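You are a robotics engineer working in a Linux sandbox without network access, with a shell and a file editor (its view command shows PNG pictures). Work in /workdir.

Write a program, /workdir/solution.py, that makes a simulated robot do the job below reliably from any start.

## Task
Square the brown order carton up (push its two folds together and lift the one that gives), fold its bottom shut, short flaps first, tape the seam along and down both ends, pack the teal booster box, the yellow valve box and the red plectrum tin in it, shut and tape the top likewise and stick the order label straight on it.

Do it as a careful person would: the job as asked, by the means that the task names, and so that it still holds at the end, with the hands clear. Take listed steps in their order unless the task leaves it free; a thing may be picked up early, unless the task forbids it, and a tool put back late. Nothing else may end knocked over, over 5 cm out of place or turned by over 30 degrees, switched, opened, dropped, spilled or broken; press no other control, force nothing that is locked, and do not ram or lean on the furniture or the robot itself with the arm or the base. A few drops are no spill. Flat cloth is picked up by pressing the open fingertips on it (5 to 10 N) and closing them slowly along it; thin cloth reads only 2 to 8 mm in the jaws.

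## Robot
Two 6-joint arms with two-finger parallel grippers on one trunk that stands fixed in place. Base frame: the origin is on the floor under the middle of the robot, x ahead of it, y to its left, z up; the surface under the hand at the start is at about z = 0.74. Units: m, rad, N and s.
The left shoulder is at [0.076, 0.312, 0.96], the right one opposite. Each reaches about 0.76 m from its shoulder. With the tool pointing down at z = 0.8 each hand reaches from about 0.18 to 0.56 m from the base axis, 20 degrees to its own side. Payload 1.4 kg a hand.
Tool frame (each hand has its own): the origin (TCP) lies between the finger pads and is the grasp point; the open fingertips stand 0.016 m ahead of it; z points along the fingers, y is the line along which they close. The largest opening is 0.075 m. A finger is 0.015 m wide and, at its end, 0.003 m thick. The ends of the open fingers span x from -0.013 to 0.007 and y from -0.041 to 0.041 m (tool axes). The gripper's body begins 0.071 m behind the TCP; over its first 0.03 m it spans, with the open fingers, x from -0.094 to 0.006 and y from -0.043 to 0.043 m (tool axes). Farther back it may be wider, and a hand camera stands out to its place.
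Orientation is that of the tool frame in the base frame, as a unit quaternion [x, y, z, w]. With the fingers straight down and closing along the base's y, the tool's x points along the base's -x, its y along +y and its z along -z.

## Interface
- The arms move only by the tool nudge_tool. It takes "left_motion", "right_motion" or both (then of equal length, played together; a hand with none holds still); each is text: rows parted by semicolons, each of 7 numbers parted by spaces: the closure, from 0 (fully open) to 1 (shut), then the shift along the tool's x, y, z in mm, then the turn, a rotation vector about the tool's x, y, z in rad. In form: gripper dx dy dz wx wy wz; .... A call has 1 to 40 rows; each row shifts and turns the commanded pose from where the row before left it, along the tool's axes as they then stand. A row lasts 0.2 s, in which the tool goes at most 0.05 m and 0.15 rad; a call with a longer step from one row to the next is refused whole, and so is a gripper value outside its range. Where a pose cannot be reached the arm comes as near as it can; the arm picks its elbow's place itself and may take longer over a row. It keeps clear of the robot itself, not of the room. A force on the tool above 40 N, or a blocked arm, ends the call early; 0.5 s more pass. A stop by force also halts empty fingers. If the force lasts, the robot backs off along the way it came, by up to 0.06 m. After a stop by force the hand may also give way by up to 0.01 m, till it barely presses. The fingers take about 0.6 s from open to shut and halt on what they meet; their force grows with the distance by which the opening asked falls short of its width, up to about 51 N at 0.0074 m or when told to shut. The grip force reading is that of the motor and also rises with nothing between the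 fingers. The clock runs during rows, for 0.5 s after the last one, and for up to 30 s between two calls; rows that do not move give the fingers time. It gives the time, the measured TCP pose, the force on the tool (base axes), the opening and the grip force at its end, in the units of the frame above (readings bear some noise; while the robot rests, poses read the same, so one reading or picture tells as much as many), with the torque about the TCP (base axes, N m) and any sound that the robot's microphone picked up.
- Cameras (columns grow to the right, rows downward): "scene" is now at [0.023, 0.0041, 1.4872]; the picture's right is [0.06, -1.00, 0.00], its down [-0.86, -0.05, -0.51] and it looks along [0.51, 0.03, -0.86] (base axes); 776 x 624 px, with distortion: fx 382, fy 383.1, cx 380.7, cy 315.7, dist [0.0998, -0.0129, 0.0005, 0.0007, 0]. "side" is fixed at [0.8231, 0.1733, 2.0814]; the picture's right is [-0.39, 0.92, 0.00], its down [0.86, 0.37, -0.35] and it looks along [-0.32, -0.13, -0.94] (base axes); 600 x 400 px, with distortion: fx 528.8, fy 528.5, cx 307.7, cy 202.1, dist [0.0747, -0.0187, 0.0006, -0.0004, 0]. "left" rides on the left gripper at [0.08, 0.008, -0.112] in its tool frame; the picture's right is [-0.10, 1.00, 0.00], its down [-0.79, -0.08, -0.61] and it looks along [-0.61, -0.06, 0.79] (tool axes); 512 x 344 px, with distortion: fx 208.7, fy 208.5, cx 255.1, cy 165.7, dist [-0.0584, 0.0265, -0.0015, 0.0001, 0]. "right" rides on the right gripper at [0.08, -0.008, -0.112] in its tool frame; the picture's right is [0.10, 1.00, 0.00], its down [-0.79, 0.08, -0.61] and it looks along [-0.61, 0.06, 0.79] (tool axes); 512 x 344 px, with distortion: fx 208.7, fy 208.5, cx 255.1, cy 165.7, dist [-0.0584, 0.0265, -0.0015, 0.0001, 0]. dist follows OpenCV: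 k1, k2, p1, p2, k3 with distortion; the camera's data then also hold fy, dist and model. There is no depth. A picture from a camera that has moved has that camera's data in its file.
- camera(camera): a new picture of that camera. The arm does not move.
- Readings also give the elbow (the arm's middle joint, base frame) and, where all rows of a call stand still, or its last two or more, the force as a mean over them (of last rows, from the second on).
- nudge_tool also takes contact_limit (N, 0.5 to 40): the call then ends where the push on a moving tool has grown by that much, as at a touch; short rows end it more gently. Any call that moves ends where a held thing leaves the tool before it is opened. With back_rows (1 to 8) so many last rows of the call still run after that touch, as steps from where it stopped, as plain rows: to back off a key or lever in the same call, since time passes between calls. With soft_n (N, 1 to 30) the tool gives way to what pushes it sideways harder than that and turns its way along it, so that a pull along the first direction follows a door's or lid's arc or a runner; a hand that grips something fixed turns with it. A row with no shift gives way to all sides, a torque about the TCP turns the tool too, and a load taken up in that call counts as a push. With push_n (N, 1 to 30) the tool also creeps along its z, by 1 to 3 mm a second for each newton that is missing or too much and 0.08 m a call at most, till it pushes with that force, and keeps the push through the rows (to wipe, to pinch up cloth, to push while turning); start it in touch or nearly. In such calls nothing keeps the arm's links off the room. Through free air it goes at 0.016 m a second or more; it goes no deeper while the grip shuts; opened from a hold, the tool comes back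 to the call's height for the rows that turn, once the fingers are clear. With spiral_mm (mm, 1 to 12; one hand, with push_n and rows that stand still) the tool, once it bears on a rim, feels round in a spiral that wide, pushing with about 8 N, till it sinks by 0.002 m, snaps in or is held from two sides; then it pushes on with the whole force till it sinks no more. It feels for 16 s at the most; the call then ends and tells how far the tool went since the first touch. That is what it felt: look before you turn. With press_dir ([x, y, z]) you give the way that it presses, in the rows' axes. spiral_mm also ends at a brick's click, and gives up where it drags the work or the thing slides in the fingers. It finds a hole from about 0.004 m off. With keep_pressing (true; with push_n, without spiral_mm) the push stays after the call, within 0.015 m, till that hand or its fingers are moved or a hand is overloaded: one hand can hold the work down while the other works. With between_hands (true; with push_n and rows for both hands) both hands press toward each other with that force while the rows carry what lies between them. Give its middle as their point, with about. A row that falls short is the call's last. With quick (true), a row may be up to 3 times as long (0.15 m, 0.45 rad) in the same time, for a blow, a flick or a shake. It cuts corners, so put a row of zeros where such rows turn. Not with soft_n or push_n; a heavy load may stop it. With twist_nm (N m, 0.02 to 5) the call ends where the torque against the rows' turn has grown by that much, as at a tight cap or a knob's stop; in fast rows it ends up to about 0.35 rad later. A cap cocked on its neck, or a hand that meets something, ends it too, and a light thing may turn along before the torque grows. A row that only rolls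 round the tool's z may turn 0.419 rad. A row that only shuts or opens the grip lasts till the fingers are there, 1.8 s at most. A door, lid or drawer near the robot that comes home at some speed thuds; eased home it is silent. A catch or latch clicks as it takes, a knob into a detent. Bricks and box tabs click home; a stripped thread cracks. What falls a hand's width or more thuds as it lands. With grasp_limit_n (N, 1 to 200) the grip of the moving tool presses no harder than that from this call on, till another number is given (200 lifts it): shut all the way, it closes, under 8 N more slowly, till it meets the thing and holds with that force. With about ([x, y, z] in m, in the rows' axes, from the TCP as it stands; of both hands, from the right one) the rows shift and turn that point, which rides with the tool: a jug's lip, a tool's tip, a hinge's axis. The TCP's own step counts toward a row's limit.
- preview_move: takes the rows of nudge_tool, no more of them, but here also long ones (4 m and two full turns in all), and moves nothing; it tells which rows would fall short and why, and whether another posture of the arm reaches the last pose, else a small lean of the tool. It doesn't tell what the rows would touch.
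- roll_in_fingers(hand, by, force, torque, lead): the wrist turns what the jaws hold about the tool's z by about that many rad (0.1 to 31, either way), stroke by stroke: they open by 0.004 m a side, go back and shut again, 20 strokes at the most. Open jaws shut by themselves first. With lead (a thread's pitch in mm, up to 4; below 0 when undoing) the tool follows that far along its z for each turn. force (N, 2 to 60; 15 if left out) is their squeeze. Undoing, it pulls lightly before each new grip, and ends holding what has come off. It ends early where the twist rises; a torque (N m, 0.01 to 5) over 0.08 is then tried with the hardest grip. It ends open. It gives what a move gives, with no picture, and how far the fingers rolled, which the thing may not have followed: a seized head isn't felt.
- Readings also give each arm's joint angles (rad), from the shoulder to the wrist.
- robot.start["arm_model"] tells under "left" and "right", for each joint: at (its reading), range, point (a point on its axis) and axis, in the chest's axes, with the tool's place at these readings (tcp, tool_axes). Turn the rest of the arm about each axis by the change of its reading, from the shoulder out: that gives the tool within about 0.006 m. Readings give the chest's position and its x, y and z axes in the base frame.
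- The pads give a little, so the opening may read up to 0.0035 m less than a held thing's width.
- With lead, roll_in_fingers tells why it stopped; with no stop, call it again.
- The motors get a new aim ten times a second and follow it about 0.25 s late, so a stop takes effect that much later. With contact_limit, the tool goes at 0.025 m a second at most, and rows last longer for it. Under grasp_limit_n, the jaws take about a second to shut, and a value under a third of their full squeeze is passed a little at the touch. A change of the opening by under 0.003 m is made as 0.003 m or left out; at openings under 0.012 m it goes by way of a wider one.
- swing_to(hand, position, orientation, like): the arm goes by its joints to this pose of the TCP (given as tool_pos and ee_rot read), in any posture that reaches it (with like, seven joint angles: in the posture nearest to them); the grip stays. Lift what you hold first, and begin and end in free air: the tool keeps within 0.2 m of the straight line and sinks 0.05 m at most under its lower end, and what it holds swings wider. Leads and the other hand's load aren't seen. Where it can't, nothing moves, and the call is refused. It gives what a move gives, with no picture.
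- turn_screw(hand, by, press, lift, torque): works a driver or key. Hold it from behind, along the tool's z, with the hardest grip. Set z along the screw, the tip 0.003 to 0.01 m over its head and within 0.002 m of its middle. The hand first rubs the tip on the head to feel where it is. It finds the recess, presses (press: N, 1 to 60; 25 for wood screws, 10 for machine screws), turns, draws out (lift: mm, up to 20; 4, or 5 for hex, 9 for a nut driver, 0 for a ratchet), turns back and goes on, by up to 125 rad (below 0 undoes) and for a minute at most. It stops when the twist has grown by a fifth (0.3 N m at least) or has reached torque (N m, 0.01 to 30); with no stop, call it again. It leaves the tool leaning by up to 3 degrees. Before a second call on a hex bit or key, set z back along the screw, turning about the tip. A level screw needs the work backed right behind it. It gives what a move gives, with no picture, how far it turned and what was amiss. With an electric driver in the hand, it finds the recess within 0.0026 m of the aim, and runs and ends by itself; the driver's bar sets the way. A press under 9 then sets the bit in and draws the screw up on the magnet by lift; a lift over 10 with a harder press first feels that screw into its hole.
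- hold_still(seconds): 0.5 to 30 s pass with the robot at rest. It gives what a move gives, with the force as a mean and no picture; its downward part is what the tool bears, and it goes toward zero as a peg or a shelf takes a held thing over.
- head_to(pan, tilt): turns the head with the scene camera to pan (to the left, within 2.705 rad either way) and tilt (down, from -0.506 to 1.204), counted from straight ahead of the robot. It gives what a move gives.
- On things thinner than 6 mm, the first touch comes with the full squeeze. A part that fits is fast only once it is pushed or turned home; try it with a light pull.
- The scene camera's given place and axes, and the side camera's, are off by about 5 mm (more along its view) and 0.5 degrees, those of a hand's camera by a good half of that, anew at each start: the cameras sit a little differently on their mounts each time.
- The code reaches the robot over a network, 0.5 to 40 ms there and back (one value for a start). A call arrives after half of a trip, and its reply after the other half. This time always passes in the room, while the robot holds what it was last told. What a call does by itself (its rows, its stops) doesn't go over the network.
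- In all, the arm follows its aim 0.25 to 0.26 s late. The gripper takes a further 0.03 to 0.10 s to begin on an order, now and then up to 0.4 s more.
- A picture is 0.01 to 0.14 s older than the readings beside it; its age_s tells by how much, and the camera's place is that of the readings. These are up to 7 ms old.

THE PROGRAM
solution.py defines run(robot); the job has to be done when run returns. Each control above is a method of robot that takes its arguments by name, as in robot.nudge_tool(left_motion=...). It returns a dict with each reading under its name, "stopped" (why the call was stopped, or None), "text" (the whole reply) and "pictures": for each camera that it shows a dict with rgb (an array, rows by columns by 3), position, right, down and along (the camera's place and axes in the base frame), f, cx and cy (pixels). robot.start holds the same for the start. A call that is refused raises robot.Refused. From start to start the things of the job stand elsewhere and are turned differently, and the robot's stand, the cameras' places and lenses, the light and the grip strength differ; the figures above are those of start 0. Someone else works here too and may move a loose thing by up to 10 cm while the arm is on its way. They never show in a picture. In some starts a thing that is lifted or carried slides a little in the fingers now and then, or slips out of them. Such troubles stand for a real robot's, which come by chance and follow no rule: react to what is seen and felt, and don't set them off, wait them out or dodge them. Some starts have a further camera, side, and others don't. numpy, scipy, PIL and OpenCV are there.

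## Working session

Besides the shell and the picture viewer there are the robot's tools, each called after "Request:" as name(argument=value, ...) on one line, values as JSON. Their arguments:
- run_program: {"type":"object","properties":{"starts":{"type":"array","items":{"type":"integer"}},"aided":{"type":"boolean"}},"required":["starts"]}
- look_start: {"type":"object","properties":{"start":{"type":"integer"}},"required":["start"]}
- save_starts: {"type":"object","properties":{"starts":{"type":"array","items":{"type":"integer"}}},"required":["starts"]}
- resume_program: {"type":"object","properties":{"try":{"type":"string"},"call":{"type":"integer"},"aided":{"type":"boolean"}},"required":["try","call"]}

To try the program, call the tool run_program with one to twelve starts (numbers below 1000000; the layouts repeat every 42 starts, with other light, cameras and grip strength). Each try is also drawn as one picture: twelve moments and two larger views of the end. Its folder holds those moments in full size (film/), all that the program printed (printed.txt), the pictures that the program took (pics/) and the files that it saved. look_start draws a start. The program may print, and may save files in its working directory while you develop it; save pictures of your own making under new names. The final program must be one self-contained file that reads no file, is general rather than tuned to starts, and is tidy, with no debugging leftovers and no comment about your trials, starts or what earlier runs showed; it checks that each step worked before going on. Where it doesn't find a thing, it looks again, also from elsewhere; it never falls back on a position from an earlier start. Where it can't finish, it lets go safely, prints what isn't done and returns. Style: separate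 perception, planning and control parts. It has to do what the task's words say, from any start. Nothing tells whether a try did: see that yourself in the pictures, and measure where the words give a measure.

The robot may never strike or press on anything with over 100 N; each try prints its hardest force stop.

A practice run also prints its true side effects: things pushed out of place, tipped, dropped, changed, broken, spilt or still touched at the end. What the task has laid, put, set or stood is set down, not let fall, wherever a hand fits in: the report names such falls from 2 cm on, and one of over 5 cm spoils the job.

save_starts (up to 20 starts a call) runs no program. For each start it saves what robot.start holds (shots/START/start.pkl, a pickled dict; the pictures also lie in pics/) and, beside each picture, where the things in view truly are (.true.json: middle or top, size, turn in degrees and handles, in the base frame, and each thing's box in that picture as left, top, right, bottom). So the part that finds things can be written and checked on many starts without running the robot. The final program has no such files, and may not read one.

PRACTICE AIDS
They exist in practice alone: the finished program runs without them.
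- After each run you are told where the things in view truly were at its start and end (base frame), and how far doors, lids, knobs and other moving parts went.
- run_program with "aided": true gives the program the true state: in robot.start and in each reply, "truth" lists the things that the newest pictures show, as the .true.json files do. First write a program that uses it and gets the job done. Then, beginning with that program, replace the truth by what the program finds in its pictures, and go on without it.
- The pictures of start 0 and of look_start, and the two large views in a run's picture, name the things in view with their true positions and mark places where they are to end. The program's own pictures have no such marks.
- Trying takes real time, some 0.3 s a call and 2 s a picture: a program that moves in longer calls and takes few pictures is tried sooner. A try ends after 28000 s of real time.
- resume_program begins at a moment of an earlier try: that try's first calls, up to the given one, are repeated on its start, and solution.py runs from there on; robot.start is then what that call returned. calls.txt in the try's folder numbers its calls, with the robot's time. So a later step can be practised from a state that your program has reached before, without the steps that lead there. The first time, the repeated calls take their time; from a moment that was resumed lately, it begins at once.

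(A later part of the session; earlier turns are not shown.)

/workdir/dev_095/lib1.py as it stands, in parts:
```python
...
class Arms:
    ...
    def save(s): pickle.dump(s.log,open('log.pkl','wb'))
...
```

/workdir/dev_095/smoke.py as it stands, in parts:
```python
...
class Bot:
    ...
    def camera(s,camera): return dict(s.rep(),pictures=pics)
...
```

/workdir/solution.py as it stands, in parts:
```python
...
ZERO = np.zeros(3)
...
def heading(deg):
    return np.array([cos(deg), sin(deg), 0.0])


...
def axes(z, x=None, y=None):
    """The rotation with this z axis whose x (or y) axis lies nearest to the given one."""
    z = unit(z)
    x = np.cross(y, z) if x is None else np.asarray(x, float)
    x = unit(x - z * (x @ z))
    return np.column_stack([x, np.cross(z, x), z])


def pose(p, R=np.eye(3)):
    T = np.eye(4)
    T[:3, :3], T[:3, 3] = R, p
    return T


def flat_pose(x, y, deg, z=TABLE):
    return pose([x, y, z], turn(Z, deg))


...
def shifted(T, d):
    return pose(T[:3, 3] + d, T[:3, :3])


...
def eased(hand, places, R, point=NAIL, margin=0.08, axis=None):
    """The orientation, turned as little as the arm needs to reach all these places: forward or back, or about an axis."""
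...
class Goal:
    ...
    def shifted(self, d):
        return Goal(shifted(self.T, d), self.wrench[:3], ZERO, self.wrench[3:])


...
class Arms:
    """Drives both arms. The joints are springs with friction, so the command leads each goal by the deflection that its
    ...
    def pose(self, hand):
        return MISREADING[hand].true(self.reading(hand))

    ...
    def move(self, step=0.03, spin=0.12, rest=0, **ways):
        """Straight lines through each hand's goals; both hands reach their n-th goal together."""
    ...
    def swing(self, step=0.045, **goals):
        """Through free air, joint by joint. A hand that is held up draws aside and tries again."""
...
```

View /workdir/tmp/a.png

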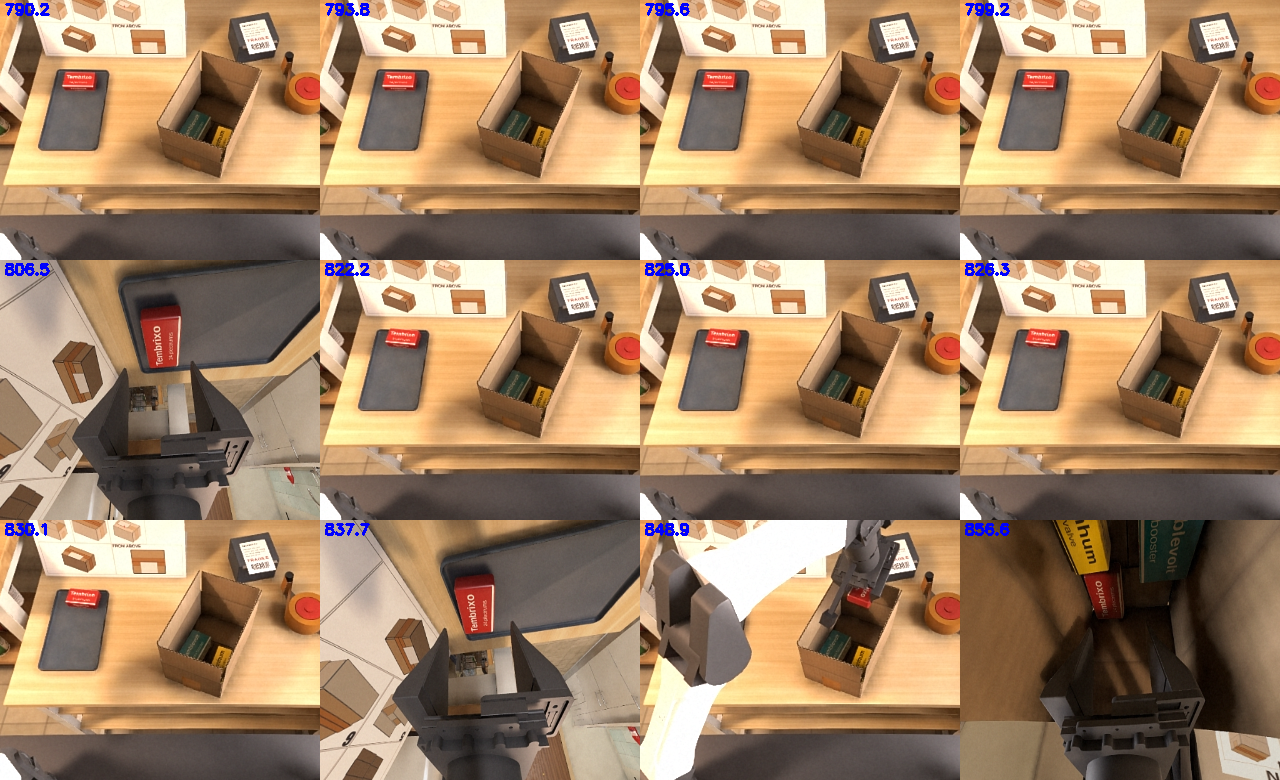

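```bash
cd /workdir; tail -2 runs/099_start1043/calls.txt; ls runs/099_start1043/pics | grep side; cp tmp/final_099.py solution.py; cat >> solution.py <<'E'


def run(robot):
    with contextlib.suppress(Exception):
        robot.camera(camera='side')
    arms = Arms(robot)
    C = flat_pose(0.395, -0.006, -24)
    for place, deg in (((0.56, -0.02, 0.93), 75), ((0.55, -0.04, 0.9), 65)):
        T = pose(np.array(place), axes(-Z, x=heading(deg)))
        T = pose(T[:3, 3], eased('left', T[:3, 3], T[:3, :3], ZERO))
        arms.swing(left=shifted(T, 0.04 * Z))
        arms.move(left=T, rest=2)
        robot.camera(camera='left')
E
```

```text
860 1162.2 s camera
861 1164.2 s camera
000_side.json
000_side.png
```

Request:
resume_program(try="099_start1043", call=860)

```text
start 1043: the program ran to its end; ended at 1174 s after 11 calls; force stops 0; side effects: none; picture: runs/100_start1043/film.png
truly, at the start (base frame, m): brown order carton middle [0.475, 0.09, 0.742], turned -105.0 degrees; teal booster box middle [0.348, 0.322, 0.765], turned -83.0 degrees; brown order carton inside top [0.432, 0.102, 0.818], turned -105.0 degrees; yellow valve box middle [0.43, 0.332, 0.764], turned -83.0 degrees; red plectrum tin middle [0.511, 0.342, 0.755], turned -83.0 degrees; order label middle [0.699, -0.146, 0.815], turned -73.0 degrees; brown order carton back bottom flap middle [0.35, -0.031, 0.751], turned to 0.0 degrees (shut 90.0, open 0.0); order tray middle [0.429, 0.332, 0.746], turned -83.0 degrees; brown order carton right bottom flap middle [0.345, -0.066, 0.744], turned to -0.0 degrees (shut 90.0, open 0.0); brown order carton back wall middle [0.436, -0.055, 0.751], turned to 178.0 degrees (shut 90.0, open 0.0); brown order carton front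 bottom flap middle [0.39, 0.113, 0.742], turned to 0.0 degrees (shut 90.0, open 0.0); brown order carton left bottom flap middle [0.403, 0.146, 0.748], turned to 0.0 degrees (shut 90.0, open 0.0); kitchen scale tare button middle [0.544, 0.595, 0.899], slid to -0.0 (shut 0.0, open 0.002); brown order carton back top flap middle [0.521, -0.078, 0.751], turned to 0.0 degrees (shut 90.0, open 0.0); brown order carton left wall middle [0.485, 0.124, 0.748], turned to 2.0 degrees (shut 90.0, open 0.0); brown order carton front top flap middle [0.561, 0.066, 0.742], turned to 0.0 degrees (shut 90.0, open 0.0)
truly, at the end (base frame, m): brown order carton middle [0.364, -0.076, 0.792], turned 156.0 degrees; order label middle [0.381, -0.031, 0.846], turned -114.0 degrees; brown order carton left top flap middle [0.459, -0.035, 0.839], turned to 89.9 degrees (shut 90.0, open 0.0); brown order carton left wall middle [0.494, -0.049, 0.792], turned to 87.4 degrees (shut 90.0, open 0.0); brown order carton back top flap middle [0.404, 0.032, 0.843], turned to 90.1 degrees (shut 90.0, open 0.0); brown order carton front top flap middle [0.379, -0.041, 0.843], turned to 90.2 degrees (shut 90.0, open 0.0); brown order carton back wall middle [0.419, 0.067, 0.792], turned to 92.6 degrees (shut 90.0, open 0.0); brown order carton back bottom flap middle [0.404, 0.032, 0.742], turned to 90.0 degrees (shut 90.0, open 0.0); label feeder middle [0.724, -0.138, 0.777], turned -73.0 degrees; brown order carton right top flap middle [0.325, 0.027, 0.839], turned to 89.9 degrees (shut 90.0, open 0.0); cress seedling middle [0.25, -0.67, 0.913], turned 80.0 degrees; brown order carton right wall middle [0.289, 0.041, 0.792], turned to 87.4 degrees (shut 90.0, open 0.0); carton leaflet middle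 [0.768, 0.197, 0.873], turned -91.0 degrees; red tape gun middle [0.505, -0.323, 0.769], turned -4.0 degrees; order tray middle [0.429, 0.332, 0.746], turned -83.0 degrees; heated propagator warmth selector middle [0.45, -0.771, 0.894], turned to 0.0 degrees (shut 0.0, open 150.0)
truly, parts that move: brown order carton back bottom flap turns from 90 (shut) to 0 (open) degrees: 0 at the start, -14.8 to 90.4 on the way, 90 at the end; brown order carton right bottom flap turns from 90 (shut) to 0 (open) degrees: -0 at the start, -0 to 154 on the way, 89.7 at the end; brown order carton back wall turns from 90 (shut) to 0 (open) degrees: 178 at the start, 45 to 178 on the way, 92.6 at the end; brown order carton front bottom flap turns from 90 (shut) to 0 (open) degrees: 0 at the start, -0.5 to 90.4 on the way, 90 at the end; brown order carton left bottom flap turns from 90 (shut) to 0 (open) degrees: 0 at the start, 0 to 155.7 on the way, 89.7 at the end; kitchen scale tare button slides from 0 (shut) to 2 (open) mm: -0 at the start, -0 to -0 on the way, -0 at the end; brown order carton back top flap turns from 90 (shut) to 0 (open) degrees: 0 at the start, -0.5 to 90.3 on the way, 90.1 at the end; brown order carton left wall turns from 90 (shut) to 0 (open) degrees: 2 at the start, 2 to 135 on the way, 87.4 at the end
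```

```bash
cd /workdir; cp tmp/final_099.py solution.py; cmp solution.py runs/099_start1043/solution.py && echo restored; ls -d runs/10*; ls runs/100*/pics | tail
```

```text
restored
runs/100_start1043
916_scene.json
916_scene.png
917_side.json
917_side.png
922_left.json
922_left.png
927_left.json
927_left.png
```

View /workdir/runs/100_start1043/pics/927_left.png

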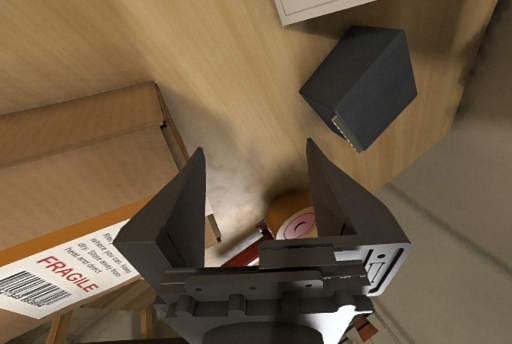

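```bash
cd /workdir; python3 - <<'E'
from PIL import Image
d='runs/100_start1043/pics/'
W=Image.new('RGB',(1500,620))
W.paste(Image.open(d+'922_left.png').convert('RGB').crop((0,40,330,344)).resize((660,608),Image.BICUBIC),(0,0))
W.paste(Image.open(d+'917_side.png').convert('RGB').crop((240,130,400,250)).resize((826,620),Image.BICUBIC),(670,0))
W.save('tmp/a.png')
E
cmp solution.py runs/099_start1043/solution.py && echo restored
```

```text
restored
```

View /workdir/tmp/a.png

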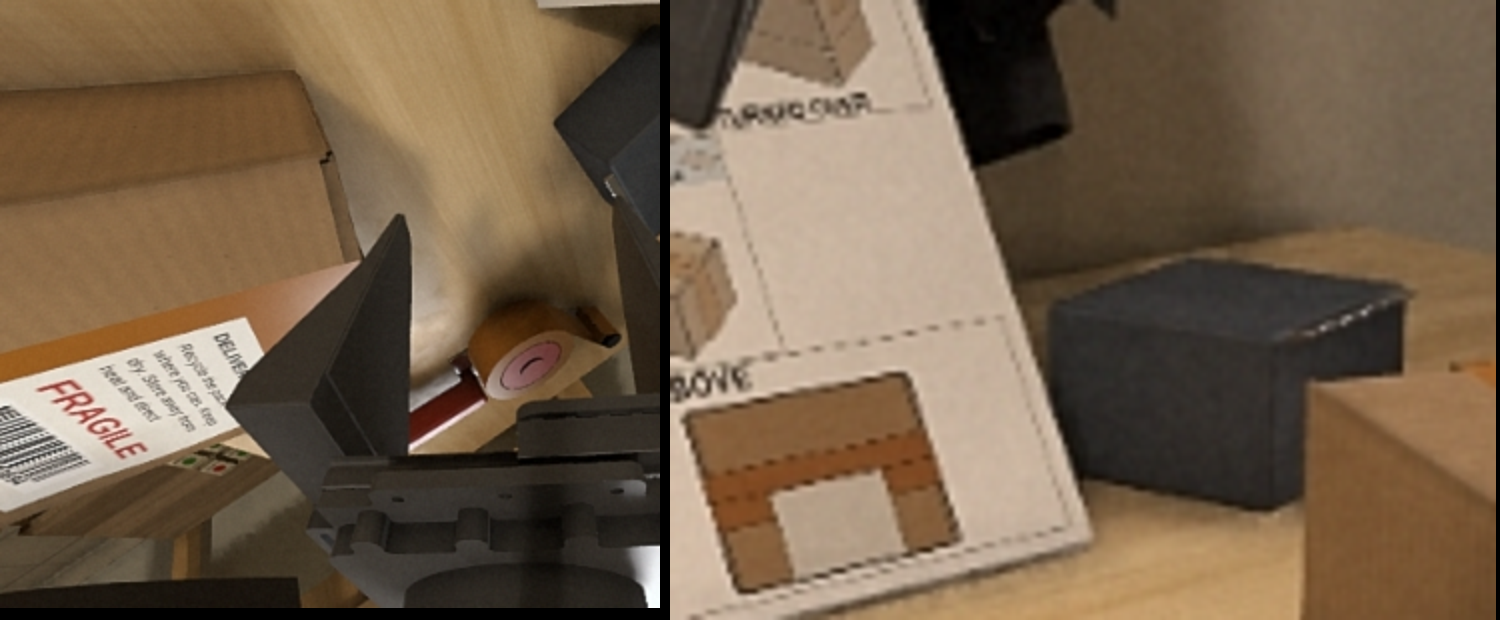

